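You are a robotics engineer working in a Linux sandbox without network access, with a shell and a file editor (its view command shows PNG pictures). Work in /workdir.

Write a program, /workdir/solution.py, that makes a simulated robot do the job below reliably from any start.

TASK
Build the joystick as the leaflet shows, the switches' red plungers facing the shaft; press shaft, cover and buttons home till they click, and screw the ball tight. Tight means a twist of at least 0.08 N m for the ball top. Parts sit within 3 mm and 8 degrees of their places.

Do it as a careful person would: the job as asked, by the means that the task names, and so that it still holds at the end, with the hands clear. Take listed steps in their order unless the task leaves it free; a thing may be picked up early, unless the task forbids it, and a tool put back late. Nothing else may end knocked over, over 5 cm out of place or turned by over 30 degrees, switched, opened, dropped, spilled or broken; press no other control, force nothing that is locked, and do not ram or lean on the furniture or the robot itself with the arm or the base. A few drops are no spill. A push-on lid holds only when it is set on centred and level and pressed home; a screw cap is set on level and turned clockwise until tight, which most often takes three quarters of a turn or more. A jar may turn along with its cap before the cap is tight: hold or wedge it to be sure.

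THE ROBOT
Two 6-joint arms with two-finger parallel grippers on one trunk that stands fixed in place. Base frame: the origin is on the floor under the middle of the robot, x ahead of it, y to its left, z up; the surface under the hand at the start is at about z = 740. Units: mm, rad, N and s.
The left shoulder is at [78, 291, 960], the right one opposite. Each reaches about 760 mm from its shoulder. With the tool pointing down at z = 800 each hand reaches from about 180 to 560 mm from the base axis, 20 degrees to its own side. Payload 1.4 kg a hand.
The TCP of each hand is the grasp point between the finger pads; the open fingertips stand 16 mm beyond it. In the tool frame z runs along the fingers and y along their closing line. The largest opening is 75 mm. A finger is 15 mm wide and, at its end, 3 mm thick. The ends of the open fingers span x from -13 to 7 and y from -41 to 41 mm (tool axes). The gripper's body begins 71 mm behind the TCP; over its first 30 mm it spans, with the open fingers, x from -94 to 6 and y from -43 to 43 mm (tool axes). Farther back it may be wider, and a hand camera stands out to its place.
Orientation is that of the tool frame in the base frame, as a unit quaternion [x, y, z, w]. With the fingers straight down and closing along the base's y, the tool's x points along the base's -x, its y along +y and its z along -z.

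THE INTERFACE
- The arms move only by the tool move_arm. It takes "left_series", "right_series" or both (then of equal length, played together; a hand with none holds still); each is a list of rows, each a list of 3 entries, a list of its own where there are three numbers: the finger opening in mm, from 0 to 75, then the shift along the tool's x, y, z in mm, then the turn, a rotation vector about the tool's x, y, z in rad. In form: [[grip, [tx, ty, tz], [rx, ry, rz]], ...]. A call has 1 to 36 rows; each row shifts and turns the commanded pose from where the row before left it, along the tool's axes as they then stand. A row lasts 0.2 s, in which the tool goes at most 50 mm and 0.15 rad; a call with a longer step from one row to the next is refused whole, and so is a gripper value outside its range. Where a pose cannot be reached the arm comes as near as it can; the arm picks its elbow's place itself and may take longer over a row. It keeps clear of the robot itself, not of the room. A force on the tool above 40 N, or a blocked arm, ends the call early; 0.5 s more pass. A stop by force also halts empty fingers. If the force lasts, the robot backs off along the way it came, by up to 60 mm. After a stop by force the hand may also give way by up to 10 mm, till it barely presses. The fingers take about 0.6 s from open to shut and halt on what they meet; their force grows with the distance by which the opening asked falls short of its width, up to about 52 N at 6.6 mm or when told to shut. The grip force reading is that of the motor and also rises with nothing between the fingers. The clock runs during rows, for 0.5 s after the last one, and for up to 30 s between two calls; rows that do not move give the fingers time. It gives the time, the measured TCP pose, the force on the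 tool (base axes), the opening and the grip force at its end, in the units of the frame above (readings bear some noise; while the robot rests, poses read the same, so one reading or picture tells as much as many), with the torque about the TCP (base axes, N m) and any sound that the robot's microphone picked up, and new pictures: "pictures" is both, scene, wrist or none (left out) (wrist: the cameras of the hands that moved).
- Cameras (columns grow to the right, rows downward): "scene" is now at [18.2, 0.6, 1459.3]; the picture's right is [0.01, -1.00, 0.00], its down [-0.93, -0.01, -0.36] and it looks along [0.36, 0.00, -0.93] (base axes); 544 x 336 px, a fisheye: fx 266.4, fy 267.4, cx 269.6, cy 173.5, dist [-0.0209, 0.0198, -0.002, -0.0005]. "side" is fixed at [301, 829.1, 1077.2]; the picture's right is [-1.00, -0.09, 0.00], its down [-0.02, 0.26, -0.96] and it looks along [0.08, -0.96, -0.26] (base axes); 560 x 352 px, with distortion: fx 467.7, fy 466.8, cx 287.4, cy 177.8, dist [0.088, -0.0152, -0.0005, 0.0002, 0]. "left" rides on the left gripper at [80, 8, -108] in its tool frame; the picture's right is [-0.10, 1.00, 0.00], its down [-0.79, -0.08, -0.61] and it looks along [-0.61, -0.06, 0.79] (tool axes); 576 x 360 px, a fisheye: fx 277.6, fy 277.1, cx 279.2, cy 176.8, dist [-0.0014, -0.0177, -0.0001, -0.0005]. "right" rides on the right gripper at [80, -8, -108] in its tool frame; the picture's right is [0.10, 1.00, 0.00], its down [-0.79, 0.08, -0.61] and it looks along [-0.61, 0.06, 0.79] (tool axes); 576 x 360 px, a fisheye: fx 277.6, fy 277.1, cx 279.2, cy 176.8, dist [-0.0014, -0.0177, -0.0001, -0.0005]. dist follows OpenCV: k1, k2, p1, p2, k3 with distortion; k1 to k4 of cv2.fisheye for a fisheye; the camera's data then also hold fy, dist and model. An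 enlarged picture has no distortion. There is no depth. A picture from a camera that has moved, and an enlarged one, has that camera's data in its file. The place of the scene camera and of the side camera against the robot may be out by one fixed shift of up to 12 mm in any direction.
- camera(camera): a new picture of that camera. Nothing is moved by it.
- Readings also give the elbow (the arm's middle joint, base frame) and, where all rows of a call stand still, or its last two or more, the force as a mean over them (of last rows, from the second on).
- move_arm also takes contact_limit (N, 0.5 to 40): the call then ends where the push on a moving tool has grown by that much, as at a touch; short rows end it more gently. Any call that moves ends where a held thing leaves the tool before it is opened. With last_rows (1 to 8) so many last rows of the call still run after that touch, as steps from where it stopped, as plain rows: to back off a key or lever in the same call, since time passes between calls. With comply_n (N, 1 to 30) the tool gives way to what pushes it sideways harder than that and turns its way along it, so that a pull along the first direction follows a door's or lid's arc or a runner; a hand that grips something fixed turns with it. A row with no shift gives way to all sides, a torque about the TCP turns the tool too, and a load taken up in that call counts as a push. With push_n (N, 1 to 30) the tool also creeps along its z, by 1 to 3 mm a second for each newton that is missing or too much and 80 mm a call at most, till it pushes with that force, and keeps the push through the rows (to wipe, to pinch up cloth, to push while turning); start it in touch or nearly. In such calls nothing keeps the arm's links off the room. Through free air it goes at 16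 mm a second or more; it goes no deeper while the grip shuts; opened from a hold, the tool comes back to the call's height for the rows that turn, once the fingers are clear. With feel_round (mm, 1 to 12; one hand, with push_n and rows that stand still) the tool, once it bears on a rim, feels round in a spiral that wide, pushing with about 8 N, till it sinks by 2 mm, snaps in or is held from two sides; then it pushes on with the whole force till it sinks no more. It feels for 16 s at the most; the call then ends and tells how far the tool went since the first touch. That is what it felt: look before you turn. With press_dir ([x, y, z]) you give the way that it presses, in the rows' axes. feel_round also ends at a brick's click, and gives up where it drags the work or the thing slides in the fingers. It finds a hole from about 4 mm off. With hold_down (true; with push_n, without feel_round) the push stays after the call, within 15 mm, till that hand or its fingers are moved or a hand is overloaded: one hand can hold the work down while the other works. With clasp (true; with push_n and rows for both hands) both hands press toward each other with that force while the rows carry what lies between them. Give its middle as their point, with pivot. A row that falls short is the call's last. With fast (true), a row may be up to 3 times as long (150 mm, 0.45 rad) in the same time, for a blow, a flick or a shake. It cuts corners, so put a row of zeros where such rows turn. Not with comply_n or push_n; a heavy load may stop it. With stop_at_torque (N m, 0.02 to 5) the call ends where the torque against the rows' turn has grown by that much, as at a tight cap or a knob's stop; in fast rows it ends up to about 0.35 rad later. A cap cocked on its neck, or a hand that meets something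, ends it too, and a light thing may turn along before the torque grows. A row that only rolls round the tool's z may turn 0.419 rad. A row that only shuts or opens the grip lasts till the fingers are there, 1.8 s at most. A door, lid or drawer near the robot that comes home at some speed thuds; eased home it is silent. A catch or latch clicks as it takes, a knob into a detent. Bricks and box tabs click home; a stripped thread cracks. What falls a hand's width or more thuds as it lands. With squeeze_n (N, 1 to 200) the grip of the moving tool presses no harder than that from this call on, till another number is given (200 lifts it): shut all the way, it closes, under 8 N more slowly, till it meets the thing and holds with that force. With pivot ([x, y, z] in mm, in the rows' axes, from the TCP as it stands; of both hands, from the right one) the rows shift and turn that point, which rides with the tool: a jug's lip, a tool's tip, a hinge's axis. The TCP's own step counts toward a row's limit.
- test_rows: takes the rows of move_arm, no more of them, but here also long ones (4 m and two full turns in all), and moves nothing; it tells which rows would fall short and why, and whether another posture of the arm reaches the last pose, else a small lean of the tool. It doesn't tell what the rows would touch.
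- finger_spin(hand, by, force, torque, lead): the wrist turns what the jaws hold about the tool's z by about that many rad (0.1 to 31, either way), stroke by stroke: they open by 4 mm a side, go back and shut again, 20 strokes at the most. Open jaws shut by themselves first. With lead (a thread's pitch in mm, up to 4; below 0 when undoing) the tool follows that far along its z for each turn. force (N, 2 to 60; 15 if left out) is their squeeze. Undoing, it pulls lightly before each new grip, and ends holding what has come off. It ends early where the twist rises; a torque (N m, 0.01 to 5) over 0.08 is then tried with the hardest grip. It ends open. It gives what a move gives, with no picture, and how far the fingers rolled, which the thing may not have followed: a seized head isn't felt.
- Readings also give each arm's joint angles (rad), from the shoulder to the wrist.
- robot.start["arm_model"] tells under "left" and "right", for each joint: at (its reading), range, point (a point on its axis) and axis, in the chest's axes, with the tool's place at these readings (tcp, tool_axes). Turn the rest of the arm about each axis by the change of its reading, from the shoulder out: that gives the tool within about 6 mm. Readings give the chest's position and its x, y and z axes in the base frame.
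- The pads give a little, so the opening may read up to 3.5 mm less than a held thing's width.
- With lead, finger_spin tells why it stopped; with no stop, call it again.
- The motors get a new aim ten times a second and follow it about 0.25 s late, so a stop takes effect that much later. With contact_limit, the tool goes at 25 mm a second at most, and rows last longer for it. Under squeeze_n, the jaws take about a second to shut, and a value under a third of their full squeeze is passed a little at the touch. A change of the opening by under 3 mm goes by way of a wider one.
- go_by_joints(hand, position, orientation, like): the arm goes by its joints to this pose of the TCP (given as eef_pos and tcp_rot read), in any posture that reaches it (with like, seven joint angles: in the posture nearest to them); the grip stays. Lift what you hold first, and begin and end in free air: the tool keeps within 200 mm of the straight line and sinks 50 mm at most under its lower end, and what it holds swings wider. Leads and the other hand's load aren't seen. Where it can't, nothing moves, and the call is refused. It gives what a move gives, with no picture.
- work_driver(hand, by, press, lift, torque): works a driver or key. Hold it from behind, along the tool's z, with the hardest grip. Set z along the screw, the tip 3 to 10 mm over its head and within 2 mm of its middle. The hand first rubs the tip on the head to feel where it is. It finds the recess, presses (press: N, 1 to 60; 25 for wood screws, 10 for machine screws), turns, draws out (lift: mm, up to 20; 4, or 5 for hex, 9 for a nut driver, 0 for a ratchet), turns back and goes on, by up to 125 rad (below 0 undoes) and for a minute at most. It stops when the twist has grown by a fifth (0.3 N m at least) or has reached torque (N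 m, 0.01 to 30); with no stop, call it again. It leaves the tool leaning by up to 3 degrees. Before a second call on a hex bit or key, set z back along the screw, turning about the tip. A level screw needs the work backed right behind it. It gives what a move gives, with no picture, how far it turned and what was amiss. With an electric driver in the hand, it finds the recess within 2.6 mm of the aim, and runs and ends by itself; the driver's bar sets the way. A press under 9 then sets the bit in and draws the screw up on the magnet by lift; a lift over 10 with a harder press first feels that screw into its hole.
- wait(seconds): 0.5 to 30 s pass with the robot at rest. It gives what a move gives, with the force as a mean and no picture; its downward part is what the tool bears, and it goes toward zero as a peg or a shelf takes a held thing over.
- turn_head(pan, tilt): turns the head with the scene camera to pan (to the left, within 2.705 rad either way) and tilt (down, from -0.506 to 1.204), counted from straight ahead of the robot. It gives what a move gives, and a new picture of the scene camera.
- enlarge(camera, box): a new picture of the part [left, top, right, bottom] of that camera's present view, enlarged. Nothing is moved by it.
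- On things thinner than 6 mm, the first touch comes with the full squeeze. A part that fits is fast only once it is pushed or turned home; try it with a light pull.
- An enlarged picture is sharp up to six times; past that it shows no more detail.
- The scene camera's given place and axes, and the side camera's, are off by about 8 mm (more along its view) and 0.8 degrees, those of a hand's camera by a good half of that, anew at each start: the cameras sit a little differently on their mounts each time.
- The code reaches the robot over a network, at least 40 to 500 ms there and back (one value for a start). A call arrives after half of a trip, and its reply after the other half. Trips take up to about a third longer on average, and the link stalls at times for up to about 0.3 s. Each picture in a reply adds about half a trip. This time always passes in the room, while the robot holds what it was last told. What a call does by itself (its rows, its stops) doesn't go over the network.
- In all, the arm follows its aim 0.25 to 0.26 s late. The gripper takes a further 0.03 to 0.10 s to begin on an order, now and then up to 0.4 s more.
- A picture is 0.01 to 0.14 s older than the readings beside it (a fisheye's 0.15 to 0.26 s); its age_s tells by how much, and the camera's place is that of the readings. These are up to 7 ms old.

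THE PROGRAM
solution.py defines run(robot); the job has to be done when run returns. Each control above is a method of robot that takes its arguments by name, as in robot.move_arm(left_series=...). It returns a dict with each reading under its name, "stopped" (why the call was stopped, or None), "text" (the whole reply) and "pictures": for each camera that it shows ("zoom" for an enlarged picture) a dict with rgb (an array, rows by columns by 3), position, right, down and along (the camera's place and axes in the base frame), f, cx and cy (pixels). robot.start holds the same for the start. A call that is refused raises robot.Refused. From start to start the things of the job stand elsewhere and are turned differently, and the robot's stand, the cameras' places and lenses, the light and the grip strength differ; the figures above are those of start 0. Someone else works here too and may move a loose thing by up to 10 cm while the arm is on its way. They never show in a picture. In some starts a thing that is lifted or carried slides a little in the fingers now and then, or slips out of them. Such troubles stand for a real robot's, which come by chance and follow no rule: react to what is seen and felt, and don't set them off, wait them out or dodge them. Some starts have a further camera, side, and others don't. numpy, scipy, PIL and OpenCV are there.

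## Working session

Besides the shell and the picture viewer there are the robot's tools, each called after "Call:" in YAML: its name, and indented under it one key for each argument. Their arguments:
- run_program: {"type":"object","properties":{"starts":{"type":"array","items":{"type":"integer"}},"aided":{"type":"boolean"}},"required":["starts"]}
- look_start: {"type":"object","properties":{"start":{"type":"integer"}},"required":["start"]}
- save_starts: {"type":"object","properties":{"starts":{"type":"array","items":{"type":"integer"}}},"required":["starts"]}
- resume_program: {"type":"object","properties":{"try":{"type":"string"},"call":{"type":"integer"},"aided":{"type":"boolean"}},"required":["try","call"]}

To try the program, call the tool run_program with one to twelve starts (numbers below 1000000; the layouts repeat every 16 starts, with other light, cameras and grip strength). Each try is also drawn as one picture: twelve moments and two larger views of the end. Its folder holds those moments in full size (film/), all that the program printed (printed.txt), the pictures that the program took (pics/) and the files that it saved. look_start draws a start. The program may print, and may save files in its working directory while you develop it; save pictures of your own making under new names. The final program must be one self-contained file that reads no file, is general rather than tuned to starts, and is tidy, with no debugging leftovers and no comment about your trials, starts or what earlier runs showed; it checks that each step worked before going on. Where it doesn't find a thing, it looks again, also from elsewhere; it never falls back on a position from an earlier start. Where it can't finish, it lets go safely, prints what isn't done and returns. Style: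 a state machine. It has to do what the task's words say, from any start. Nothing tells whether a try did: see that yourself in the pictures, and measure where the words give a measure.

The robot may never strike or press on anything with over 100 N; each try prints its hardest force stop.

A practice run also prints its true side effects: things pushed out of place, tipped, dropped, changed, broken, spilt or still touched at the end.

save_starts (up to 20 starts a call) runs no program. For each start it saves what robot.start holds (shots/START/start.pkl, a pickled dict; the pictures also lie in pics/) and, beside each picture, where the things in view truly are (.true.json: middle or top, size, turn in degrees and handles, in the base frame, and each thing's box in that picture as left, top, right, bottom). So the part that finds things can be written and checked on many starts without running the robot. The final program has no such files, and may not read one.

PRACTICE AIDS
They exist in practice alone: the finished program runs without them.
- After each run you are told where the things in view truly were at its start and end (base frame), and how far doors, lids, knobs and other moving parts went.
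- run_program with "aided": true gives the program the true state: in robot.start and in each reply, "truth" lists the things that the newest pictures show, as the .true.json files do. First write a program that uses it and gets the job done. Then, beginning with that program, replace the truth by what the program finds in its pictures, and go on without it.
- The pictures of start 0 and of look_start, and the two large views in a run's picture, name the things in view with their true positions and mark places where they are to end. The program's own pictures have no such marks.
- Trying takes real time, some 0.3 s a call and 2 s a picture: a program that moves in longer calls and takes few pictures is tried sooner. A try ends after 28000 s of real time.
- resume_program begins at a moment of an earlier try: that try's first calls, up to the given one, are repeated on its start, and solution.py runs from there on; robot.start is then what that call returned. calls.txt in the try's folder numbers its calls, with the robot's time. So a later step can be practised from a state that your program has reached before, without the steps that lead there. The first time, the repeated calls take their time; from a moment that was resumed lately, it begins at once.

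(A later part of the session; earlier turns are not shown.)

Call:
run_program:
  starts: [274,275,276,277,278,279,280,281,284,287,288,289]
  aided: false

```text
start 274: the program ran to its end; ended at 1107 s after 659 calls; force stops 0; side effects: none; picture: runs/055_start274/film.png
truly, at the start (base frame, mm): joystick base middle [479.0, -220.0, 756.0], turned 90.0 degrees; micro switch middle [362.0, -40.0, 745.0], turned -104.0 degrees; micro switch middle [223.0, -58.0, 745.0], turned -155.0 degrees; micro switch middle [351.0, 87.0, 745.0], turned 84.0 degrees; micro switch middle [330.0, 202.0, 745.0], turned 92.0 degrees; actuator ring middle [310.0, -114.0, 746.0], turned 132.0 degrees; dust sleeve middle [290.0, -39.0, 756.0], turned 152.0 degrees; steel shaft middle [436.0, -68.0, 791.0], turned -104.0 degrees; joystick cover middle [461.0, 221.0, 764.0], turned -107.0 degrees; fire button middle [547.0, 27.0, 754.0], turned 169.0 degrees; fire button middle [397.0, 69.0, 754.0], turned -102.0 degrees; ball top middle [459.0, 95.0, 757.0], turned -162.0 degrees; parts holder middle [430.0, -94.0, 748.0], turned -104.0 degrees; leaflet middle [702.0, 106.0, 873.0], turned -83.0 degrees; address label middle [463.0, 435.0, 815.0], turned -90.0 degrees; label feeder middle [507.0, 435.0, 777.0], turned -90.0 degrees
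truly, at the end (base frame, mm): joystick base middle [474.0, -223.0, 756.0], turned 84.0 degrees; micro switch middle [481.0, -226.0, 769.0], turned -96.0 degrees; micro switch middle [453.0, -243.0, 769.0], turned 174.0 degrees; micro switch middle [464.0, -198.0, 769.0], turned -6.0 degrees; micro switch middle [436.0, -215.0, 769.0], turned 84.0 degrees; actuator ring middle [459.0, -221.0, 770.0], turned 95.0 degrees; dust sleeve middle [458.0, -221.0, 817.0], turned 112.0 degrees; steel shaft middle [458.0, -221.0, 797.0], turned -96.0 degrees; joystick cover middle [474.0, -223.0, 777.0], turned 84.0 degrees; fire button middle [515.0, -249.0, 783.0], turned 148.0 degrees; fire button middle [520.0, -205.0, 783.0], turned -154.0 degrees; ball top middle [458.0, -221.0, 851.0], turned -169.0 degrees; brown mailer right inner wall middle [324.0, 556.0, 741.0], turned to 0.0 degrees (shut 90.0, open 0.0); address label middle [463.0, 435.0, 815.0], turned -90.0 degrees; brown mailer right wall top middle [324.0, 585.0, 741.0], turned to 0.0 degrees (shut 90.0, open 0.0); brown mailer right front ear middle [247.0, 623.0, 741.0], turned to -0.0 degrees (shut 90.0, open 0.0)
truly, parts that move: brown mailer right inner wall turns from 90 (shut) to 0 (open) degrees: 0 at the start, 0 to 0 on the way, 0 at the end; brown mailer right wall top turns from 90 (shut) to 0 (open) degrees: 0 at the start, 0 to 0 on the way, 0 at the end; brown mailer right front ear turns from 90 (shut) to 0 (open) degrees: -0 at the start, -0 to -0 on the way, -0 at the end
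The joystick is built.

start 275: the program ran to its end; ended at 1195 s after 699 calls; force stops 1, the hardest at 40 N; side effects: none; picture: runs/055_start275/film.png
truly, at the start (base frame, mm): joystick base middle [459.0, 32.0, 756.0], turned -81.0 degrees; micro switch middle [375.0, -60.0, 745.0], turned 85.0 degrees; micro switch middle [618.0, -111.0, 745.0], turned -78.0 degrees; micro switch middle [454.0, -98.0, 745.0], turned -8.0 degrees; micro switch middle [650.0, 65.0, 745.0], turned 89.0 degrees; actuator ring middle [341.0, 228.0, 746.0], turned 111.0 degrees; dust sleeve middle [357.0, -165.0, 756.0], turned -116.0 degrees; steel shaft middle [524.0, -140.0, 791.0], turned -57.0 degrees; joystick cover middle [454.0, 223.0, 764.0], turned 12.0 degrees; fire button middle [311.0, -103.0, 754.0], turned 35.0 degrees; fire button middle [306.0, 86.0, 754.0], turned 74.0 degrees; ball top middle [601.0, -3.0, 757.0], turned -149.0 degrees; parts holder middle [539.0, -162.0, 748.0], turned -57.0 degrees; address label middle [563.0, 385.0, 815.0], turned -90.0 degrees; label feeder middle [607.0, 385.0, 777.0], turned -90.0 degrees
truly, at the end (base frame, mm): joystick base middle [460.0, 37.0, 756.0], turned -87.0 degrees; micro switch middle [453.0, 39.0, 769.0], turned 92.0 degrees; micro switch middle [498.0, 36.0, 769.0], turned -87.0 degrees; micro switch middle [474.0, 15.0, 769.0], turned -177.0 degrees; micro switch middle [478.0, 61.0, 769.0], turned 2.0 degrees; actuator ring middle [476.0, 38.0, 770.0], turned -171.0 degrees; dust sleeve middle [476.0, 38.0, 817.0], turned -112.0 degrees; steel shaft middle [476.0, 38.0, 797.0], turned -85.0 degrees; joystick cover middle [460.0, 37.0, 777.0], turned -87.0 degrees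; fire button middle [415.0, 57.0, 783.0], turned -22.0 degrees; fire button middle [417.0, 13.0, 783.0], turned -27.0 degrees; ball top middle [476.0, 38.0, 851.0], turned -116.0 degrees; brown mailer right front ear middle [347.0, 573.0, 741.0], turned to -0.0 degrees (shut 90.0, open 0.0); brown mailer right inner wall middle [424.0, 506.0, 741.0], turned to 0.0 degrees (shut 90.0, open 0.0); brown mailer right wall top middle [424.0, 535.0, 741.0], turned to 0.0 degrees (shut 90.0, open 0.0); brown mailer right outer wall middle [424.0, 565.0, 741.0], turned to -0.0 degrees (shut 90.0, open 0.0)
truly, parts that move: brown mailer right front ear turns from 90 (shut) to 0 (open) degrees: -0 at the start, -0 to -0 on the way, -0 at the end; brown mailer right inner wall turns from 90 (shut) to 0 (open) degrees: 0 at the start, 0 to 0 on the way, 0 at the end; brown mailer right wall top turns from 90 (shut) to 0 (open) degrees: 0 at the start, 0 to 0 on the way, 0 at the end; brown mailer right outer wall turns from 90 (shut) to 0 (open) degrees: -0 at the start, -0 to -0 on the way, -0 at the end
Trouble in set_down: stopped in row 13 (right hand): the force on the tool passed its limit at 40 N (the readings are from after the stop); the commanded pose is now the measured one
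Trouble in start_thread: a pose is out of reach
The joystick is built.

start 276: the program ran to its end; ended at 1253 s after 702 calls; force stops 0; side effects: none; picture: runs/055_start276/film.png
truly, at the start (base frame, mm): joystick base middle [486.0, -50.0, 756.0], turned 88.0 degrees; micro switch middle [383.0, -155.0, 745.0], turned 88.0 degrees; micro switch middle [283.0, -279.0, 745.0], turned 158.0 degrees; micro switch middle [546.0, 59.0, 745.0], turned 8.0 degrees; micro switch middle [301.0, -136.0, 745.0], turned 167.0 degrees; actuator ring middle [348.0, 2.0, 746.0], turned -52.0 degrees; dust sleeve middle [428.0, -226.0, 756.0], turned 88.0 degrees; steel shaft middle [505.0, -171.0, 791.0], turned -102.0 degrees; joystick cover middle [452.0, 144.0, 764.0], turned -87.0 degrees; fire button middle [367.0, -60.0, 754.0], turned -123.0 degrees; fire button middle [353.0, 191.0, 754.0], turned -94.0 degrees; ball top middle [291.0, 90.0, 757.0], turned 48.0 degrees; parts holder middle [499.0, -198.0, 748.0], turned -102.0 degrees; address label middle [513.0, 335.0, 815.0], turned -90.0 degrees
truly, at the end (base frame, mm): joystick base middle [477.0, -50.0, 756.0], turned 76.0 degrees; micro switch middle [469.0, -25.0, 769.0], turned -14.0 degrees; micro switch middle [440.0, -38.0, 769.0], turned 76.0 degrees; micro switch middle [453.0, -67.0, 769.0], turned 166.0 degrees; micro switch middle [482.0, -54.0, 769.0], turned -104.0 degrees; actuator ring middle [461.0, -46.0, 770.0], turned 25.0 degrees; dust sleeve middle [461.0, -46.0, 817.0], turned -164.0 degrees; steel shaft middle [461.0, -46.0, 797.0], turned -103.0 degrees; joystick cover middle [477.0, -50.0, 777.0], turned 76.0 degrees; fire button middle [525.0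, -39.0, 783.0], turned -151.0 degrees; fire button middle [514.0, -82.0, 783.0], turned -152.0 degrees; ball top middle [461.0, -46.0, 851.0], turned 35.0 degrees; brown mailer right front ear middle [297.0, 523.0, 741.0], turned to -0.0 degrees (shut 90.0, open 0.0); brown mailer right inner wall middle [374.0, 456.0, 741.0], turned to 0.0 degrees (shut 90.0, open 0.0); brown mailer right wall top middle [374.0, 485.0, 741.0], turned to 0.0 degrees (shut 90.0, open 0.0); brown mailer right outer wall middle [374.0, 515.0, 741.0], turned to -0.0 degrees (shut 90.0, open 0.0)
truly, parts that move: brown mailer right front ear turns from 90 (shut) to 0 (open) degrees: -0 at the start, -0 to -0 on the way, -0 at the end; brown mailer right inner wall turns from 90 (shut) to 0 (open) degrees: 0 at the start, 0 to 0 on the way, 0 at the end; brown mailer right wall top turns from 90 (shut) to 0 (open) degrees: 0 at the start, 0 to 0 on the way, 0 at the end; brown mailer right outer wall turns from 90 (shut) to 0 (open) degrees: -0 at the start, -0 to -0 on the way, -0 at the end
Trouble in fetch: the switch is not where it was
The joystick is built.

start 277: the program ran to its end; ended at 1122 s after 677 calls; force stops 0; side effects: none; picture: runs/055_start277/film.png
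truly, at the start (base frame, mm): joystick base middle [354.0, -82.0, 756.0], turned -90.0 degrees; micro switch middle [242.0, -109.0, 745.0], turned -54.0 degrees; micro switch middle [488.0, -127.0, 745.0], turned -92.0 degrees; micro switch middle [479.0, -50.0, 745.0], turned 124.0 degrees; micro switch middle [245.0, -307.0, 745.0], turned -126.0 degrees; actuator ring middle [238.0, -224.0, 746.0], turned 55.0 degrees; dust sleeve middle [321.0, -314.0, 756.0], turned 18.0 degrees; steel shaft middle [432.0, -186.0, 791.0], turned -87.0 degrees; joystick cover middle [434.0, 70.0, 764.0], turned -123.0 degrees; fire button middle [301.0, 63.0, 754.0], turned -62.0 degrees; fire button middle [245.0, 46.0, 754.0], turned -40.0 degrees; ball top middle [366.0, -212.0, 757.0], turned -29.0 degrees; parts holder middle [434.0, -213.0, 748.0], turned -87.0 degrees; address label middle [463.0, 285.0, 815.0], turned -90.0 degrees; label feeder middle [507.0, 285.0, 777.0], turned -90.0 degrees; brown mailer right inner wall middle [324.0, 406.0, 741.0], turned to 0.0 degrees (shut 90.0, open 0.0)
truly, at the end (base frame, mm): joystick base middle [352.0, -80.0, 756.0], turned -97.0 degrees; micro switch middle [346.0, -77.0, 769.0], turned 83.0 degrees; micro switch middle [390.0, -88.0, 769.0], turned -97.0 degrees; micro switch middle [373.0, -60.0, 769.0], turned -8.0 degrees; micro switch middle [362.0, -105.0, 769.0], turned 173.0 degrees; actuator ring middle [368.0, -83.0, 770.0], turned 32.0 degrees; dust sleeve middle [368.0, -83.0, 817.0], turned 41.0 degrees; steel shaft middle [368.0, -82.0, 797.0], turned -97.0 degrees; joystick cover middle [352.0, -80.0, 777.0], turned -98.0 degrees; fire button middle [311.0, -53.0, 783.0], turned -144.0 degrees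; fire button middle [306.0, -96.0, 783.0], turned -77.0 degrees; ball top middle [368.0, -82.0, 851.0], turned 9.0 degrees; brown mailer right front ear middle [247.0, 473.0, 741.0], turned to -0.0 degrees (shut 90.0, open 0.0); brown mailer right wall top middle [324.0, 435.0, 741.0], turned to 0.0 degrees (shut 90.0, open 0.0); brown mailer right inner wall middle [324.0, 406.0, 741.0], turned to 0.0 degrees (shut 90.0, open 0.0); brown mailer right outer wall middle [324.0, 465.0, 741.0], turned to -0.0 degrees (shut 90.0, open 0.0)
truly, parts that move: brown mailer right inner wall turns from 90 (shut) to 0 (open) degrees: 0 at the start, 0 to 0 on the way, 0 at the end; brown mailer right front ear turns from 90 (shut) to 0 (open) degrees: -0 at the start, -0 to -0 on the way, -0 at the end; brown mailer right wall top turns from 90 (shut) to 0 (open) degrees: 0 at the start, 0 to 0 on the way, 0 at the end; brown mailer right outer wall turns from 90 (shut) to 0 (open) degrees: -0 at the start, -0 to -0 on the way, -0 at the end
Trouble in fetch: the cover is not where it was
The joystick is built.

start 278: the program ran to its end; ended at 1219 s after 645 calls; force stops 0; side effects: none; picture: runs/055_start278/film.png
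truly, at the start (base frame, mm): joystick base middle [431.0, -20.0, 756.0], turned -90.0 degrees; micro switch middle [289.0, -136.0, 745.0], turned 0.0 degrees; micro switch middle [447.0, -104.0, 745.0], turned -115.0 degrees; micro switch middle [278.0, -26.0, 745.0], turned 73.0 degrees; micro switch middle [323.0, -247.0, 745.0], turned 172.0 degrees; actuator ring middle [354.0, -188.0, 746.0], turned -7.0 degrees; dust sleeve middle [567.0, -278.0, 756.0], turned 57.0 degrees; steel shaft middle [554.0, -156.0, 791.0], turned -77.0 degrees; joystick cover middle [517.0, 131.0, 764.0], turned -1.0 degrees; fire button middle [370.0, 105.0, 754.0], turned 106.0 degrees; fire button middle [274.0, 149.0, 754.0], turned 106.0 degrees; ball top middle [565.0, -31.0, 757.0], turned -20.0 degrees; parts holder middle [560.0, -183.0, 748.0], turned -77.0 degrees; address label middle [513.0, 335.0, 815.0], turned -90.0 degrees; label feeder middle [557.0, 335.0, 777.0], turned -90.0 degrees
truly, at the end (base frame, mm): joystick base middle [437.0, -7.0, 756.0], turned -85.0 degrees; micro switch middle [429.0, -4.0, 769.0], turned 95.0 degrees; micro switch middle [475.0, -6.0, 769.0], turned -85.0 degrees; micro switch middle [453.0, 17.0, 769.0], turned 5.0 degrees; micro switch middle [451.0, -28.0, 769.0], turned -175.0 degrees; actuator ring middle [452.0, -6.0, 770.0], turned -78.0 degrees; dust sleeve middle [452.0, -6.0, 817.0], turned 108.0 degrees; steel shaft middle [452.0, -6.0, 797.0], turned 93.0 degrees; joystick cover middle [437.0, -7.0, 777.0], turned -85.0 degrees; fire button middle [391.0, 11.0, 783.0], turned -31.0 degrees; fire button middle [394.0, -32.0, 783.0], turned -9.0 degrees; ball top middle [452.0, -6.0, 851.0], turned 15.0 degrees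; brown mailer right front ear middle [297.0, 523.0, 741.0], turned to -0.0 degrees (shut 90.0, open 0.0); brown mailer right inner wall middle [374.0, 456.0, 741.0], turned to 0.0 degrees (shut 90.0, open 0.0); brown mailer right wall top middle [374.0, 485.0, 741.0], turned to 0.0 degrees (shut 90.0, open 0.0); brown mailer right outer wall middle [374.0, 515.0, 741.0], turned to -0.0 degrees (shut 90.0, open 0.0)
truly, parts that move: brown mailer right front ear turns from 90 (shut) to 0 (open) degrees: -0 at the start, -0 to -0 on the way, -0 at the end; brown mailer right inner wall turns from 90 (shut) to 0 (open) degrees: 0 at the start, 0 to 0 on the way, 0 at the end; brown mailer right wall top turns from 90 (shut) to 0 (open) degrees: 0 at the start, 0 to 0 on the way, 0 at the end; brown mailer right outer wall turns from 90 (shut) to 0 (open) degrees: -0 at the start, -0 to -0 on the way, -0 at the end
Trouble in fetch: the button is not where it was
The joystick is built.

start 279: the program ran to its end; ended at 1186 s after 634 calls; force stops 0; side effects: none; picture: runs/055_start279/film.png
truly, at the start (base frame, mm): joystick base middle [454.0, 35.0, 756.0], turned -92.0 degrees; micro switch middle [583.0, -10.0, 745.0], turned -131.0 degrees; micro switch middle [325.0, -8.0, 745.0], turned -25.0 degrees; micro switch middle [467.0, -217.0, 745.0], turned -125.0 degrees; micro switch middle [373.0, -181.0, 745.0], turned 24.0 degrees; actuator ring middle [380.0, 177.0, 746.0], turned -121.0 degrees; dust sleeve middle [342.0, -67.0, 756.0], turned -47.0 degrees; steel shaft middle [548.0, -89.0, 791.0], turned -121.0 degrees; joystick cover middle [502.0, 220.0, 764.0], turned -34.0 degrees; fire button middle [303.0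, 126.0, 754.0], turned 140.0 degrees; fire button middle [342.0, 243.0, 754.0], turned -61.0 degrees; ball top middle [629.0, -163.0, 757.0], turned -177.0 degrees; parts holder middle [535.0, -112.0, 748.0], turned -121.0 degrees; address label middle [563.0, 385.0, 815.0], turned -90.0 degrees; label feeder middle [607.0, 385.0, 777.0], turned -90.0 degrees
truly, at the end (base frame, mm): joystick base middle [456.0, 43.0, 756.0], turned -103.0 degrees; micro switch middle [480.0, 61.0, 769.0], turned -13.0 degrees; micro switch middle [451.0, 47.0, 769.0], turned 77.0 degrees; micro switch middle [464.0, 18.0, 769.0], turned 167.0 degrees; micro switch middle [494.0, 32.0, 769.0], turned -103.0 degrees; actuator ring middle [472.0, 40.0, 770.0], turned 138.0 degrees; dust sleeve middle [472.0, 40.0, 817.0], turned -71.0 degrees; steel shaft middle [472.0, 39.0, 797.0], turned -103.0 degrees; joystick cover middle [456.0, 43.0, 777.0], turned -103.0 degrees; fire button middle [418.0, 74.0, 783.0], turned 131.0 degrees; fire button middle [409.0, 31.0, 783.0], turned -160.0 degrees; ball top middle [472.0, 39.0, 851.0], turned -127.0 degrees; brown mailer right front ear middle [347.0, 573.0, 741.0], turned to -0.0 degrees (shut 90.0, open 0.0); brown mailer right inner wall middle [424.0, 506.0, 741.0], turned to 0.0 degrees (shut 90.0, open 0.0); brown mailer right wall top middle [424.0, 535.0, 741.0], turned to 0.0 degrees (shut 90.0, open 0.0); brown mailer right outer wall middle [424.0, 565.0, 741.0], turned to -0.0 degrees (shut 90.0, open 0.0)
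truly, parts that move: brown mailer right front ear turns from 90 (shut) to 0 (open) degrees: -0 at the start, -0 to -0 on the way, -0 at the end; brown mailer right inner wall turns from 90 (shut) to 0 (open) degrees: 0 at the start, 0 to 0 on the way, 0 at the end; brown mailer right wall top turns from 90 (shut) to 0 (open) degrees: 0 at the start, 0 to 0 on the way, 0 at the end; brown mailer right outer wall turns from 90 (shut) to 0 (open) degrees: -0 at the start, -0 to -0 on the way, -0 at the end
Trouble in start_thread: a pose is out of reach
The joystick is built.

start 280: the program ran to its end; ended at 1043 s after 641 calls; force stops 0; side effects: none; picture: runs/055_start280/film.png
truly, at the start (base frame, mm): joystick base middle [429.0, 2.0, 756.0], turned -85.0 degrees; micro switch middle [326.0, 1.0, 745.0], turned 117.0 degrees; micro switch middle [291.0, -123.0, 745.0], turned -107.0 degrees; micro switch middle [293.0, -184.0, 745.0], turned -25.0 degrees; micro switch middle [562.0, -68.0, 745.0], turned -127.0 degrees; actuator ring middle [579.0, -238.0, 746.0], turned -102.0 degrees; dust sleeve middle [298.0, 79.0, 756.0], turned -128.0 degrees; steel shaft middle [485.0, -167.0, 791.0], turned -74.0 degrees; joystick cover middle [471.0, 155.0, 764.0], turned 19.0 degrees; fire button middle [361.0, -124.0, 754.0], turned -71.0 degrees; fire button middle [336.0, 186.0, 754.0], turned -76.0 degrees; ball top middle [583.0, 20.0, 757.0], turned 131.0 degrees; parts holder middle [492.0, -193.0, 748.0], turned -74.0 degrees; address label middle [513.0, 335.0, 815.0], turned -90.0 degrees; label feeder middle [557.0, 335.0, 777.0], turned -90.0 degrees; brown mailer right inner wall middle [374.0, 456.0, 741.0], turned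 to 0.0 degrees (shut 90.0, open 0.0)
truly, at the end (base frame, mm): joystick base middle [454.0, -2.0, 756.0], turned -101.0 degrees; micro switch middle [491.0, -13.0, 769.0], turned -101.0 degrees; micro switch middle [462.0, -27.0, 769.0], turned 169.0 degrees; micro switch middle [448.0, 2.0, 769.0], turned 78.0 degrees; micro switch middle [478.0, 16.0, 769.0], turned -11.0 degrees; actuator ring middle [470.0, -6.0, 770.0], turned -96.0 degrees; dust sleeve middle [470.0, -5.0, 817.0], turned -32.0 degrees; steel shaft middle [470.0, -5.0, 797.0], turned -102.0 degrees; joystick cover middle [454.0, -2.0, 777.0], turned -101.0 degrees; fire button middle [415.0, 28.0, 783.0], turned -172.0 degrees; fire button middle [407.0, -15.0, 783.0], turned -55.0 degrees; ball top middle [470.0, -5.0, 851.0], turned 137.0 degrees; brown mailer right front ear middle [297.0, 523.0, 741.0], turned to -0.0 degrees (shut 90.0, open 0.0); brown mailer right inner wall middle [374.0, 456.0, 741.0], turned to 0.0 degrees (shut 90.0, open 0.0); brown mailer right wall top middle [374.0, 485.0, 741.0], turned to 0.0 degrees (shut 90.0, open 0.0); brown mailer right outer wall middle [374.0, 515.0, 741.0], turned to -0.0 degrees (shut 90.0, open 0.0)
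truly, parts that move: brown mailer right inner wall turns from 90 (shut) to 0 (open) degrees: 0 at the start, 0 to 0 on the way, 0 at the end; brown mailer right front ear turns from 90 (shut) to 0 (open) degrees: -0 at the start, -0 to -0 on the way, -0 at the end; brown mailer right wall top turns from 90 (shut) to 0 (open) degrees: 0 at the start, 0 to 0 on the way, 0 at the end; brown mailer right outer wall turns from 90 (shut) to 0 (open) degrees: -0 at the start, -0 to -0 on the way, -0 at the end
Trouble in fetch: the ball stands otherwise than was planned for
The joystick is built.

start 281: the program ran to its end; ended at 1081 s after 661 calls; force stops 0; side effects: none; picture: runs/055_start281/film.png
truly, at the start (base frame, mm): joystick base middle [451.0, 96.0, 756.0], turned -90.0 degrees; micro switch middle [307.0, -82.0, 745.0], turned 2.0 degrees; micro switch middle [550.0, 40.0, 745.0], turned -106.0 degrees; micro switch middle [241.0, -130.0, 745.0], turned 62.0 degrees; micro switch middle [272.0, 136.0, 745.0], turned 49.0 degrees; actuator ring middle [503.0, -89.0, 746.0], turned 137.0 degrees; dust sleeve middle [369.0, -13.0, 756.0], turned -8.0 degrees; steel shaft middle [440.0, -10.0, 791.0], turned -89.0 degrees; joystick cover middle [432.0, 249.0, 764.0], turned 117.0 degrees; fire button middle [308.0, 215.0, 754.0], turned -9.0 degrees; fire button middle [344.0, 138.0, 754.0], turned -30.0 degrees; ball top middle [246.0, -31.0, 757.0], turned 107.0 degrees; parts holder middle [441.0, -37.0, 748.0], turned -89.0 degrees; address label middle [463.0, 435.0, 815.0], turned -90.0 degrees; label feeder middle [507.0, 435.0, 777.0], turned -90.0 degrees; leaflet middle [699.0, 71.0, 873.0], turned -85.0 degrees
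truly, at the end (base frame, mm): joystick base middle [453.0, 104.0, 756.0], turned -98.0 degrees; micro switch middle [491.0, 96.0, 769.0], turned -97.0 degrees; micro switch middle [463.0, 80.0, 769.0], turned 172.0 degrees; micro switch middle [475.0, 124.0, 769.0], turned -8.0 degrees; micro switch middle [447.0, 108.0, 769.0], turned 82.0 degrees; actuator ring middle [469.0, 102.0, 770.0], turned 145.0 degrees; dust sleeve middle [469.0, 102.0, 817.0], turned -44.0 degrees; steel shaft middle [469.0, 102.0, 797.0], turned 84.0 degrees; joystick cover middle [453.0, 104.0, 777.0], turned -98.0 degrees; fire button middle [407.0, 88.0, 783.0], turned -31.0 degrees; fire button middle [413.0, 132.0, 783.0], turned -51.0 degrees; ball top middle [469.0, 102.0, 851.0], turned 69.0 degrees; address label middle [463.0, 435.0, 815.0], turned -90.0 degrees; brown mailer right inner wall middle [324.0, 556.0, 741.0], turned to 0.0 degrees (shut 90.0, open 0.0); brown mailer right wall top middle [324.0, 585.0, 741.0], turned to 0.0 degrees (shut 90.0, open 0.0); brown mailer right front ear middle [247.0, 623.0, 741.0], turned to -0.0 degrees (shut 90.0, open 0.0)
truly, parts that move: brown mailer right inner wall turns from 90 (shut) to 0 (open) degrees: 0 at the start, 0 to 0 on the way, 0 at the end; brown mailer right wall top turns from 90 (shut) to 0 (open) degrees: 0 at the start, 0 to 0 on the way, 0 at the end; brown mailer right front ear turns from 90 (shut) to 0 (open) degrees: -0 at the start, -0 to -0 on the way, -0 at the end
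The joystick is built.

start 284: the program ran to its end; ended at 71 s after 48 calls; force stops 0; side effects: js switch1 is still touched; picture: runs/055_start284/film.png
truly, at the start (base frame, mm): joystick base middle [587.0, 123.0, 756.0], turned 83.0 degrees; micro switch middle [427.0, 67.0, 745.0], turned 79.0 degrees; micro switch middle [471.0, 194.0, 745.0], turned -52.0 degrees; micro switch middle [380.0, 126.0, 745.0], turned -3.0 degrees; micro switch middle [511.0, -20.0, 745.0], turned -136.0 degrees; actuator ring middle [468.0, 135.0, 746.0], turned -129.0 degrees; dust sleeve middle [443.0, -127.0, 756.0], turned -105.0 degrees; steel shaft middle [670.0, 2.0, 791.0], turned -98.0 degrees; joystick cover middle [483.0, 341.0, 764.0], turned -64.0 degrees; fire button middle [373.0, 9.0, 754.0], turned 142.0 degrees; fire button middle [479.0, 39.0, 754.0], turned -73.0 degrees; ball top middle [606.0, 257.0, 757.0], turned 141.0 degrees; address label middle [613.0, 485.0, 815.0], turned -90.0 degrees
truly, at the end (base frame, mm): joystick base middle [587.0, 123.0, 756.0], turned 83.0 degrees; micro switch middle [427.0, 67.0, 745.0], turned 79.0 degrees; micro switch middle [591.0, 119.0, 780.0], turned -96.0 degrees; micro switch middle [380.0, 126.0, 745.0], turned -3.0 degrees; micro switch middle [511.0, -20.0, 745.0], turned -136.0 degrees; actuator ring middle [468.0, 135.0, 746.0], turned -129.0 degrees; dust sleeve middle [443.0, -127.0, 756.0], turned -105.0 degrees; steel shaft middle [670.0, 2.0, 791.0], turned -98.0 degrees; joystick cover middle [483.0, 341.0, 764.0], turned -64.0 degrees; fire button middle [373.0, 9.0, 754.0], turned 142.0 degrees; fire button middle [479.0, 39.0, 754.0], turned -73.0 degrees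; ball top middle [606.0, 257.0, 757.0], turned 141.0 degrees; parts holder middle [666.0, -25.0, 748.0], turned -98.0 degrees; leaflet middle [822.0, 194.0, 873.0], turned -87.0 degrees; address label middle [613.0, 485.0, 815.0], turned -90.0 degrees; label feeder middle [657.0, 485.0, 777.0], turned -90.0 degrees
truly, parts that move: brown mailer right front ear turns from 90 (shut) to 0 (open) degrees: -0 at the start, -0 to -0 on the way, -0 at the end; brown mailer right inner wall turns from 90 (shut) to 0 (open) degrees: 0 at the start, 0 to 0 on the way, 0 at the end; brown mailer right wall top turns from 90 (shut) to 0 (open) degrees: 0 at the start, 0 to 0 on the way, 0 at the end; brown mailer right outer wall turns from 90 (shut) to 0 (open) degrees: -0 at the start, -0 to -0 on the way, -0 at the end
Trouble in align: a pose is out of reach
Trouble in recover: a pose is out of reach
Trouble in recover: a pose is out of reach
Trouble in recover: a pose is out of reach
Trouble in recover: a pose is out of reach
Trouble in recover: a pose is out of reach
Trouble in recover: a pose is out of reach
Trouble in recover: a pose is out of reach
Trouble in recover: a pose is out of reach
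Trouble in recover: a pose is out of reach
Trouble in recover: a pose is out of reach
Trouble in recover: a pose is out of reach
Trouble in give_up: a pose is out of reach
Trouble in finish: a pose is out of reach
Not done: switch 1, switch 2, switch 3, switch 4, shaft, ring, cover, button 1, button 2, sleeve, ball

start 287: the program ran to its end; ended at 1092 s after 695 calls; force stops 0; side effects: none; picture: runs/055_start287/film.png
truly, at the start (base frame, mm): joystick base middle [379.0, -33.0, 756.0], turned -87.0 degrees; micro switch middle [379.0, -148.0, 745.0], turned -103.0 degrees; micro switch middle [486.0, -70.0, 745.0], turned 65.0 degrees; micro switch middle [317.0, -137.0, 745.0], turned 104.0 degrees; micro switch middle [324.0, -198.0, 745.0], turned -12.0 degrees; actuator ring middle [219.0, -4.0, 746.0], turned 117.0 degrees; dust sleeve middle [216.0, -61.0, 756.0], turned -10.0 degrees; steel shaft middle [457.0, -161.0, 791.0], turned -85.0 degrees; joystick cover middle [359.0, 104.0, 764.0], turned -74.0 degrees; fire button middle [299.0, -276.0, 754.0], turned -172.0 degrees; fire button middle [330.0, 283.0, 754.0], turned -43.0 degrees; ball top middle [488.0, 97.0, 757.0], turned 54.0 degrees; parts holder middle [459.0, -188.0, 748.0], turned -85.0 degrees; leaflet middle [666.0, 12.0, 873.0], turned -85.0 degrees; address label middle [463.0, 335.0, 815.0], turned -90.0 degrees
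truly, at the end (base frame, mm): joystick base middle [348.0, -12.0, 756.0], turned -76.0 degrees; micro switch middle [366.0, -31.0, 769.0], turned -167.0 degrees; micro switch middle [361.0, 15.0, 769.0], turned 14.0 degrees; micro switch middle [341.0, -10.0, 769.0], turned 103.0 degrees; micro switch middle [386.0, -5.0, 769.0], turned -76.0 degrees; actuator ring middle [364.0, -8.0, 770.0], turned -99.0 degrees; dust sleeve middle [363.0, -8.0, 817.0], turned -26.0 degrees; steel shaft middle [364.0, -8.0, 797.0], turned 14.0 degrees; joystick cover middle [348.0, -12.0, 777.0], turned -76.0 degrees; fire button middle [311.0, -44.0, 783.0], turned -129.0 degrees; fire button middle [300.0, -1.0, 783.0], turned -16.0 degrees; ball top middle [364.0, -8.0, 851.0], turned 66.0 degrees; brown mailer right front ear middle [247.0, 523.0, 741.0], turned to -0.0 degrees (shut 90.0, open 0.0); brown mailer right inner wall middle [324.0, 456.0, 741.0], turned to 0.0 degrees (shut 90.0, open 0.0); brown mailer right wall top middle [324.0, 485.0, 741.0], turned to 0.0 degrees (shut 90.0, open 0.0); brown mailer right outer wall middle [324.0, 515.0, 741.0], turned to -0.0 degrees (shut 90.0, open 0.0)
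truly, parts that move: brown mailer right front ear turns from 90 (shut) to 0 (open) degrees: -0 at the start, -0 to -0 on the way, -0 at the end; brown mailer right inner wall turns from 90 (shut) to 0 (open) degrees: 0 at the start, 0 to 0 on the way, 0 at the end; brown mailer right wall top turns from 90 (shut) to 0 (open) degrees: 0 at the start, 0 to 0 on the way, 0 at the end; brown mailer right outer wall turns from 90 (shut) to 0 (open) degrees: -0 at the start, -0 to -0 on the way, -0 at the end
Trouble in align: a pose is out of reach
The joystick is built.

start 288: the program ran to its end; ended at 986 s after 665 calls; force stops 0; side effects: none; picture: runs/055_start288/film.png
truly, at the start (base frame, mm): joystick base middle [356.0, 22.0, 756.0], turned -113.0 degrees; micro switch middle [246.0, -57.0, 745.0], turned 68.0 degrees; micro switch middle [225.0, -131.0, 745.0], turned 61.0 degrees; micro switch middle [499.0, 88.0, 745.0], turned 84.0 degrees; micro switch middle [212.0, 12.0, 745.0], turned -93.0 degrees; actuator ring middle [476.0, -26.0, 746.0], turned -29.0 degrees; dust sleeve middle [334.0, -97.0, 756.0], turned -6.0 degrees; steel shaft middle [411.0, -92.0, 791.0], turned -89.0 degrees; joystick cover middle [430.0, 205.0, 764.0], turned 142.0 degrees; fire button middle [231.0, 74.0, 754.0], turned -118.0 degrees; fire button middle [248.0, 221.0, 754.0], turned -172.0 degrees; ball top middle [296.0, -184.0, 757.0], turned 57.0 degrees; parts holder middle [412.0, -119.0, 748.0], turned -89.0 degrees; address label middle [463.0, 385.0, 815.0], turned -90.0 degrees; label feeder middle [507.0, 385.0, 777.0], turned -90.0 degrees; brown mailer right inner wall middle [324.0, 506.0, 741.0], turned to 0.0 degrees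 (shut 90.0, open 0.0)
truly, at the end (base frame, mm): joystick base middle [352.0, 19.0, 756.0], turned -119.0 degrees; micro switch middle [347.0, 25.0, 769.0], turned 61.0 degrees; micro switch middle [352.0, -7.0, 769.0], turned 150.0 degrees; micro switch middle [385.0, -2.0, 769.0], turned -119.0 degrees; micro switch middle [379.0, 30.0, 769.0], turned -29.0 degrees; actuator ring middle [366.0, 11.0, 770.0], turned 152.0 degrees; dust sleeve middle [366.0, 11.0, 817.0], turned 86.0 degrees; steel shaft middle [366.0, 11.0, 797.0], turned -31.0 degrees; joystick cover middle [352.0, 19.0, 777.0], turned -119.0 degrees; fire button middle [324.0, 59.0, 783.0], turned -101.0 degrees; fire button middle [303.0, 21.0, 783.0], turned 175.0 degrees; ball top middle [366.0, 11.0, 851.0], turned 14.0 degrees; brown mailer right inner wall middle [324.0, 506.0, 741.0], turned to 0.0 degrees (shut 90.0, open 0.0); brown mailer right wall top middle [324.0, 535.0, 741.0], turned to 0.0 degrees (shut 90.0, open 0.0); brown mailer right front ear middle [247.0, 573.0, 741.0], turned to -0.0 degrees (shut 90.0, open 0.0); brown mailer right outer wall middle [324.0, 565.0, 741.0], turned to -0.0 degrees (shut 90.0, open 0.0)
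truly, parts that move: brown mailer right inner wall turns from 90 (shut) to 0 (open) degrees: 0 at the start, 0 to 0 on the way, 0 at the end; brown mailer right wall top turns from 90 (shut) to 0 (open) degrees: 0 at the start, 0 to 0 on the way, 0 at the end; brown mailer right front ear turns from 90 (shut) to 0 (open) degrees: -0 at the start, -0 to -0 on the way, -0 at the end; brown mailer right outer wall turns from 90 (shut) to 0 (open) degrees: -0 at the start, -0 to -0 on the way, -0 at the end
The joystick is built.

start 289: the program ran to its end; ended at 1110 s after 787 calls; force stops 0; side effects: none; picture: runs/055_start289/film.png
truly, at the start (base frame, mm): joystick base middle [365.0, 106.0, 756.0], turned 95.0 degrees; micro switch middle [481.0, 120.0, 745.0], turned -99.0 degrees; micro switch middle [277.0, -183.0, 745.0], turned 161.0 degrees; micro switch middle [224.0, 42.0, 745.0], turned 11.0 degrees; micro switch middle [421.0, -18.0, 745.0], turned -95.0 degrees; actuator ring middle [358.0, -162.0, 746.0], turned -29.0 degrees; dust sleeve middle [475.0, -62.0, 756.0], turned -105.0 degrees; steel shaft middle [367.0, -1.0, 791.0], turned -94.0 degrees; joystick cover middle [499.0, 247.0, 764.0], turned -6.0 degrees; fire button middle [234.0, 172.0, 754.0], turned 147.0 degrees; fire button middle [247.0, 238.0, 754.0], turned -52.0 degrees; ball top middle [292.0, 5.0, 757.0], turned 34.0 degrees; parts holder middle [365.0, -28.0, 748.0], turned -94.0 degrees; address label middle [463.0, 435.0, 815.0], turned -90.0 degrees; label feeder middle [507.0, 435.0, 777.0], turned -90.0 degrees; brown mailer right inner wall middle [324.0, 556.0, 741.0], turned to 0.0 degrees (shut 90.0, open 0.0)
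truly, at the end (base frame, mm): joystick base middle [363.0, 104.0, 756.0], turned 94.0 degrees; micro switch middle [370.0, 102.0, 769.0], turned -87.0 degrees; micro switch middle [325.0, 105.0, 769.0], turned 94.0 degrees; micro switch middle [345.0, 81.0, 769.0], turned -176.0 degrees; micro switch middle [349.0, 126.0, 769.0], turned 3.0 degrees; actuator ring middle [347.0, 104.0, 770.0], turned 94.0 degrees; dust sleeve middle [347.0, 104.0, 817.0], turned -86.0 degrees; steel shaft middle [347.0, 103.0, 797.0], turned -176.0 degrees; joystick cover middle [363.0, 104.0, 777.0], turned 94.0 degrees; fire button middle [409.0, 86.0, 783.0], turned 61.0 degrees; fire button middle [406.0, 129.0, 783.0], turned -34.0 degrees; ball top middle [347.0, 103.0, 851.0], turned 67.0 degrees; brown mailer right inner wall middle [324.0, 556.0, 741.0], turned to 0.0 degrees (shut 90.0, open 0.0); address label middle [463.0, 435.0, 815.0], turned -90.0 degrees; brown mailer right wall top middle [324.0, 585.0, 741.0], turned to 0.0 degrees (shut 90.0, open 0.0); brown mailer right front ear middle [247.0, 623.0, 741.0], turned to -0.0 degrees (shut 90.0, open 0.0)
truly, parts that move: brown mailer right inner wall turns from 90 (shut) to 0 (open) degrees: 0 at the start, 0 to 0 on the way, 0 at the end; brown mailer right wall top turns from 90 (shut) to 0 (open) degrees: 0 at the start, 0 to 0 on the way, 0 at the end; brown mailer right front ear turns from 90 (shut) to 0 (open) degrees: -0 at the start, -0 to -0 on the way, -0 at the end
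The joystick is built.
```

```bash
cd /workdir; for d in runs/055_*; do echo "## $d"; cut -c1-200 $d/printed.txt; done
```

```text
## runs/055_start274
The joystick is built.
## runs/055_start275
Trouble in set_down: stopped in row 13 (right hand): the force on the tool passed its limit at 40 N (the readings are from after the stop); the commanded pose is now the measured one
Trouble in start_thread: a pose is out of reach
The joystick is built.
## runs/055_start276
Trouble in fetch: the switch is not where it was
The joystick is built.
## runs/055_start277
Trouble in fetch: the cover is not where it was
The joystick is built.
## runs/055_start278
Trouble in fetch: the button is not where it was
The joystick is built.
## runs/055_start279
Trouble in start_thread: a pose is out of reach
The joystick is built.
## runs/055_start280
Trouble in fetch: the ball stands otherwise than was planned for
The joystick is built.
## runs/055_start281
The joystick is built.
## runs/055_start284
Trouble in align: a pose is out of reach
Trouble in recover: a pose is out of reach
Trouble in recover: a pose is out of reach
Trouble in recover: a pose is out of reach
Trouble in recover: a pose is out of reach
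Trouble in recover: a pose is out of reach
Trouble in recover: a pose is out of reach
Trouble in recover: a pose is out of reach
Trouble in recover: a pose is out of reach
Trouble in recover: a pose is out of reach
Trouble in recover: a pose is out of reach
Trouble in recover: a pose is out of reach
Trouble in give_up: a pose is out of reach
Trouble in finish: a pose is out of reach
Not done: switch 1, switch 2, switch 3, switch 4, shaft, ring, cover, button 1, button 2, sleeve, ball
## runs/055_start287
Trouble in align: a pose is out of reach
The joystick is built.
## runs/055_start288
The joystick is built.
## runs/055_start289
The joystick is built.
```

```bash
cd /workdir
cat src/b_kin.py | sed -n 1,95p; for f in $(grep -l "pose is out of reach" runs/04[5-9]*/printed.txt runs/05[0-4]*/printed.txt); do echo $f; grep -B4 -m2 "pose is out of reach" $f | grep -v slid | cut -c1-130; done | head -70
```

```text
# ----------------------------------------------------------------------------
# Arm geometry. Joints: swivel, shoulder, elbow, wrist pitch, wrist side, roll
# ----------------------------------------------------------------------------

SIDES = {"left": 1, "right": -1}
UPPER_ARM, FOREARM, WRIST = 264.0, (245.0, 60.0), 74.0
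WRIST_TO_TCP = np.array([44.0, 0.0, 166.3])
FLIP = np.diag([-1.0, 1.0, -1.0])
JOINT_LOW = np.array([-1.6, -1.0, 0.45, -1.535, -1.5, -2.059])
JOINT_HIGH = np.array([1.6, 2.05, 3.0, 1.535, 1.5, 2.059])
STIFFNESS = np.array([80.0, 80.0, 80.0, 10.0, 10.0, 10.0]) * 1000  # N mm per rad
FRICTION = np.array([6, 14, 11, 8, 9, 7]) * 1e-3  # rad by which a joint trails its aim


def swivel_point(side):
    return np.array([60.0, 300.0 * side, 960.0])


def chain(side, q):
    """The tool's pose, and a point on each joint's axis with that axis."""
    swivel = rot(UP * q[0])
    across = swivel[:, 1]
    shoulder = swivel_point(side) + 20 * swivel[:, 0]
    elbow = shoulder + rot(across * q[1]) @ UP * UPPER_ARM
    fore = rot(across * (q[1] + q[2] - math.pi / 2)) @ swivel
    pitch = elbow + fore @ [FOREARM[0], 0, FOREARM[1]]
    link = rot(across * (q[1] + q[2] + q[3] - math.pi)) @ swivel
    wrist = pitch - link[:, 2] * WRIST
    hand = link @ rot([q[4], 0, 0])
    tool = hand @ rot(UP * q[5]) @ FLIP
    points = np.array([swivel_point(side), shoulder, elbow, pitch, wrist, wrist])
    axes = np.array([UP, across, across, across, link[:, 0], hand[:, 2]])
    return pose(wrist + tool @ WRIST_TO_TCP, tool), points, axes


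def forward(side, q):
    return chain(side, q)[0]


def jacobian(side, q):
    tool, points, axes = chain(side, q)
    return np.r_[np.cross(axes, tool[:3, 3] - points).T, axes.T]


def joints_for(side, tool):
    """The elbow-up joint angles of tool poses; NaN for those that are too far away."""
    wrist = tool[..., :3, 3] - tool[..., :3, :3] @ WRIST_TO_TCP - swivel_point(side)
    x, y, z = np.moveaxis(wrist, -1, 0)
    swivel = np.arctan2(y, x)
    m = np.moveaxis(tool[..., :3, :3] @ FLIP, (-2, -1), (0, 1))
    ahead = np.cos(swivel) * m[0] + np.sin(swivel) * m[1]
    across = np.cos(swivel) * m[1] - np.sin(swivel) * m[0]
    pitch = np.arctan2(ahead[2], m[2, 2])
    out = np.hypot(x, y) - 20 + WRIST * np.sin(pitch)
    up = z + WRIST * np.cos(pitch)
    fore = math.hypot(*FOREARM)
    cosine = (out ** 2 + up ** 2 - UPPER_ARM ** 2 - fore ** 2) / (2 * UPPER_ARM * fore)
    bend = np.arccos(np.where(np.abs(cosine) < 1, cosine, np.nan))
    shoulder = np.arctan2(out, up) - np.arctan2(fore * np.sin(bend), UPPER_ARM + fore * cosine)
    elbow = bend + math.atan2(FOREARM[1], FOREARM[0])
    return np.stack([swivel, shoulder, elbow, pitch + math.pi - shoulder - elbow,
                     -np.arcsin(np.clip(across[2], -1, 1)), np.arctan2(across[0], across[1])], -1)


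def joint_slack(q):
    """How far each joint is from its limits; a nearly straight elbow counts as nearer."""
    return np.minimum((q - JOINT_LOW) * [1, 1, 0.4, 1, 1, 1], JOINT_HIGH - q)


def within_limits(q, slack=0.005):
    return np.clip(q, JOINT_LOW + slack, JOINT_HIGH - slack)


def hand_down(position, yaw=0.0, tilt=0.0):
    """Fingers down, the camera looking along yaw; tilt leans the fingertips that way."""
    return pose(position, rot(UP * yaw) @ rot([0, -tilt, 0]) @ FLIP)


def read_joints(hand, reply):
    """Joint angles from a reply, sharpened by the finer reading of the TCP's place."""
    side = SIDES[hand]
    a = reply[hand + "_joint angles"]
    q = np.array([-side * a[0], a[1], a[3], a[4], side * (a[5] - math.pi / 2), side * a[6]])
    lever = jacobian(side, q)[:3]
    miss = np.array(reply[hand + "_eef_pos"]) - forward(side, q)[:3, 3]
    return q + lever.T @ np.linalg.solve(lever @ lever.T + np.eye(3) * 150 ** 2, miss)


# ----------------------------------------------------------------------------
# The gripper, in the tool frame
# ----------------------------------------------------------------------------

TIP = 16.0
CAMERA = (80.0, 0.0, -108.0)
# Sections through a finger: z, its back edge's x, its inner and its outer face's y.
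runs/045_start220/printed.txt
Trouble in align: a pose is out of reach
runs/046_start208/printed.txt
== insert call 666 clock 983 real 883
668 peck [-1.  -0.3  5.4  0.   0.5 -0.1] [-6.6 -6.8  0.5]
== start_thread call 668 clock 990 real 893
674 pull [0.4 0.2 1.5] [ 0.1  0.3 -3.4]
Trouble in start_thread: a pose is out of reach
runs/046_start219/printed.txt
== insert call 476 clock 808 real 763
478 peck [-1.5  0.2  4.9  0.3  0.5 -0.1] [4.3 1.8 3.3]
== start_thread call 478 clock 816 real 773
482 pull [0.6 0.1 1.8] [ 1.9  0.8 -1. ]
Trouble in start_thread: a pose is out of reach
runs/046_start220/printed.txt
 47 load switch 0.93 234 [-0.8 -0.1 -0.1 -0.  -0.1 -0. ]
 47 see base 0.9 695 [ 3.  -0.1 -0.4  0.   0.1  0.2]
 47 hover [-1.6  0.4 16.7 -0.1 -0.2 -0.1] [-0.6  0.8  3.  -4.   0.  -0.1]
Trouble in align: a pose is out of reach
--
== insert call 512 clock 878 real 832
514 peck [-1.3  0.8  5.2  0.2  0.3 -0.1] [ 1.4 -0.7  3.9]
== start_thread call 514 clock 884 real 842
519 pull [-0.3 -0.6  0.9] [ 1.9 -0.5 -0.5]
Trouble in start_thread: a pose is out of reach
runs/046_start236/printed.txt
 44 load switch 0.94 253 [-0.2 -0.  -0.   0.8  0.3  0.5]
 44 see base 0.9 715 [ 7.6 -2.8  3.9 -0.3 -0.2  0.3]
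== align call 44 clock 54 real 52
Trouble in align: a pose is out of reach
runs/048_start231/printed.txt
== insert call 422 clock 734 real 702
424 peck [ 1.9  1.5  7.4  0.3 -0.4 -0. ] [6.4 2.9 3.4]
== start_thread call 424 clock 740 real 709
429 pull [-2.6 -0.6  3.6] [-3.9 -4.6 -2.3]
Trouble in start_thread: a pose is out of reach
runs/049_start243/printed.txt
== insert call 500 clock 895 real 859
502 peck [-1.8 -1.5  4.6 -0.   0.6 -0.4] [1.1 0.5 2.5]
== start_thread call 502 clock 903 real 868
507 pull [ 0.1 -0.3  1.2] [ 3.2  2.6 -1.2]
Trouble in start_thread: a pose is out of reach
runs/049_start247/printed.txt
== insert call 445 clock 727 real 784
447 peck [-0.  -2.1  5.3 -0.1  0.1 -0.2] [-7.9 -3.   1.3]
== start_thread call 447 clock 734 real 792
452 pull [ 1.3 -0.3  1.6] [ 1.1  0.5 -2.9]
Trouble in start_thread: a pose is out of reach
runs/049_start248/printed.txt
== insert call 794 clock 1363 real 1498
796 peck [ 1.5  1.7  8.3  0.5 -0.5  0.2] [-2.7 -1.   1.9]
== start_thread call 796 clock 1370 real 1506
802 pull [-0.2 -0.6  4. ] [ 1.7  1.  -0.2]
Trouble in start_thread: a pose is out of reach
runs/053_start259/printed.txt
== insert call 546 clock 840 real 1158
548 peck [-0.7 -0.5  4.3 -0.6 -0.3  0.3] [0.8 0.  1.6]
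== start_thread call 548 clock 847 real 1169
553 pull [1.2 0.1 0.9] [-7.3 -8.3 -5.2]
Trouble in start_thread: a pose is out of reach
runs/054_start268/printed.txt
 45 load switch 0.92 239 [-0.4 -0.  -0.  -0.1  0.3  0.1]
 45 see base 0.88 713 [ 7.3 -4.   5.9 -0.2 -0.1  0.4]
== align call 45 clock 54 real 72
Trouble in align: a pose is out of reach
```

```bash
cd /workdir && tail -14 runs/055_start284/calls.txt | cut -c1-220; grep -n -i -B7 -A3 "stopped\|force" runs/055_start275/calls.txt | cut -c1-200 | head -30; ls runs/055_start275/pics | wc -l
```

```text
35 46.0 s enlarge
36 49.5 s move_arm
37 49.6 s enlarge
38 53.2 s move_arm
39 56.1 s move_arm
40 59.0 s move_arm
41 60.5 s move_arm
42 62.0 s move_arm
43 64.7 s move_arm
44 65.6 s go_by_joints
45 66.5 s move_arm
46 66.6 s enlarge
47 70.6 s move_arm
48 70.8 s enlarge
244
```

```bash
cd /workdir && grep -n turn_head runs/055_start287/calls.txt runs/055_start275/calls.txt; ls runs/055_start287/pics | head -8; python3 - <<'P'
import re,glob,subprocess
for s in (287,275):
    n=[int(l.split()[0]) for l in open(f'runs/055_start{s}/calls.txt') if 'turn_head' in l][1]
    fs=[f for f in sorted(glob.glob(f'runs/055_start{s}/pics/*.png')+glob.glob(f'runs/055_start{s}/pics/*.jpg'))]
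    print(s,n,len(fs),fs[-1]);print(''.join(l for l in open(f'runs/055_start{s}/calls.txt') if l[0].isdigit() and n-22<int(l.split()[0])<=n).replace('\n','; '))
P
```

```text
runs/055_start287/calls.txt:11:11 10.4 s turn_head
runs/055_start287/calls.txt:253:253 395.9 s turn_head
runs/055_start275/calls.txt:11:11 11.3 s turn_head
runs/055_start275/calls.txt:114:114 187.0 s turn_head
runs/055_start275/calls.txt:490:490 823.7 s turn_head
000_left.json
000_left.png
000_right.json
000_right.png
000_scene.json
000_scene.png
000_side.json
000_side.png
287 253 119 runs/055_start287/pics/749_zoom.png
232 356.0 s move_arm; 233 356.8 s go_by_joints; 234 357.5 s move_arm; 235 357.6 s enlarge; 236 359.9 s move_arm; 237 360.7 s go_by_joints; 238 361.5 s move_arm; 239 366.9 s move_arm; 240 367.0 s enlarge; 241 371.2 s move_arm; 242 371.3 s enlarge; 243 374.9 s move_arm; 244 374.9 s enlarge; 245 379.8 s move_arm; 246 382.2 s move_arm; 247 385.0 s move_arm; 248 385.0 s enlarge; 249 388.7 s move_arm; 250 393.3 s move_arm; 251 394.1 s go_by_joints; 252 394.8 s move_arm; 253 395.9 s turn_head; 
275 114 122 runs/055_start275/pics/753_zoom.png
93 147.0 s enlarge; 94 151.0 s move_arm; 95 151.2 s enlarge; 96 154.9 s move_arm; 97 157.8 s move_arm; 98 160.7 s move_arm; 99 162.2 s move_arm; 100 163.7 s move_arm; 101 164.0 s test_rows; 102 167.5 s move_arm; 103 168.4 s go_by_joints; 104 169.3 s move_arm; 105 169.5 s enlarge; 106 170.9 s test_rows; 107 174.0 s move_arm; 108 174.2 s test_rows; 109 174.4 s test_rows; 110 180.5 s move_arm; 111 184.1 s move_arm; 112 184.9 s go_by_joints; 113 185.8 s move_arm; 114 187.0 s turn_head; 
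```

```bash
cd /workdir; cmp solution.py final_v3.py; diff -rq src src_v9; for s in 287 275; do ls runs/055_start$s/pics | grep png | tr '\n' ' ' | sed 's/_zoom.png//g'; echo; done; ls runs/055_start275/film
```

```text
000_left.png 000_right.png 000_scene.png 000_side.png 003 005 009 011 012_scene.png 013 014 015 016 017 018 025 034 047 050 061 063 066 068 075 080 087 089 098 101 103 106 112 117 122 124 133 135 141 146 151 153 162 165 171 175 180 182 191 193 196 198 228 231 241 243 245 250 258 262 264 272 277 279 282 286 292_scene.png 293 294 295 296 297 298 305 314 324 327 336 342 344 348 350 352 375 378 390 393 396 399 427 431 442 445 483 486 496 498 502 508 512 519 521 528 531 550 551 565 579 592 606 619 633 646 660 673 687 700 721 741 749 
000_left.png 000_right.png 000_scene.png 000_side.png 003 005 009 011 012_scene.png 013 014 015 016 017 018 023 032 043 047 058 060 067 072 081 084 093 095 102 106 113 116 128 138_scene.png 139 140 141 142 143 144 150 161 174 177 187 189 195 200 205 207 216 226 233 235 245 247 253 257 265 267 276 278 302 305 315 317 319 321 326 328 336 340 342 351 356 358 363 365 367 404 407 419 421 423 442 445 454 457 478 481 490 492 494 499 504 508 512 514 523 525 541_scene.png 542 543 544 545 546 547 551 552 565 579 592 606 619 633 646 660 673 687 700 721 741 753 
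00_0s.png
01_40s.png
02_90s.png
03_133s.png
04_210s.png
05_290s.png
06_451s.png
07_625s.png
08_779s.png
09_868s.png
10_1072s.png
11_1195s.png
```

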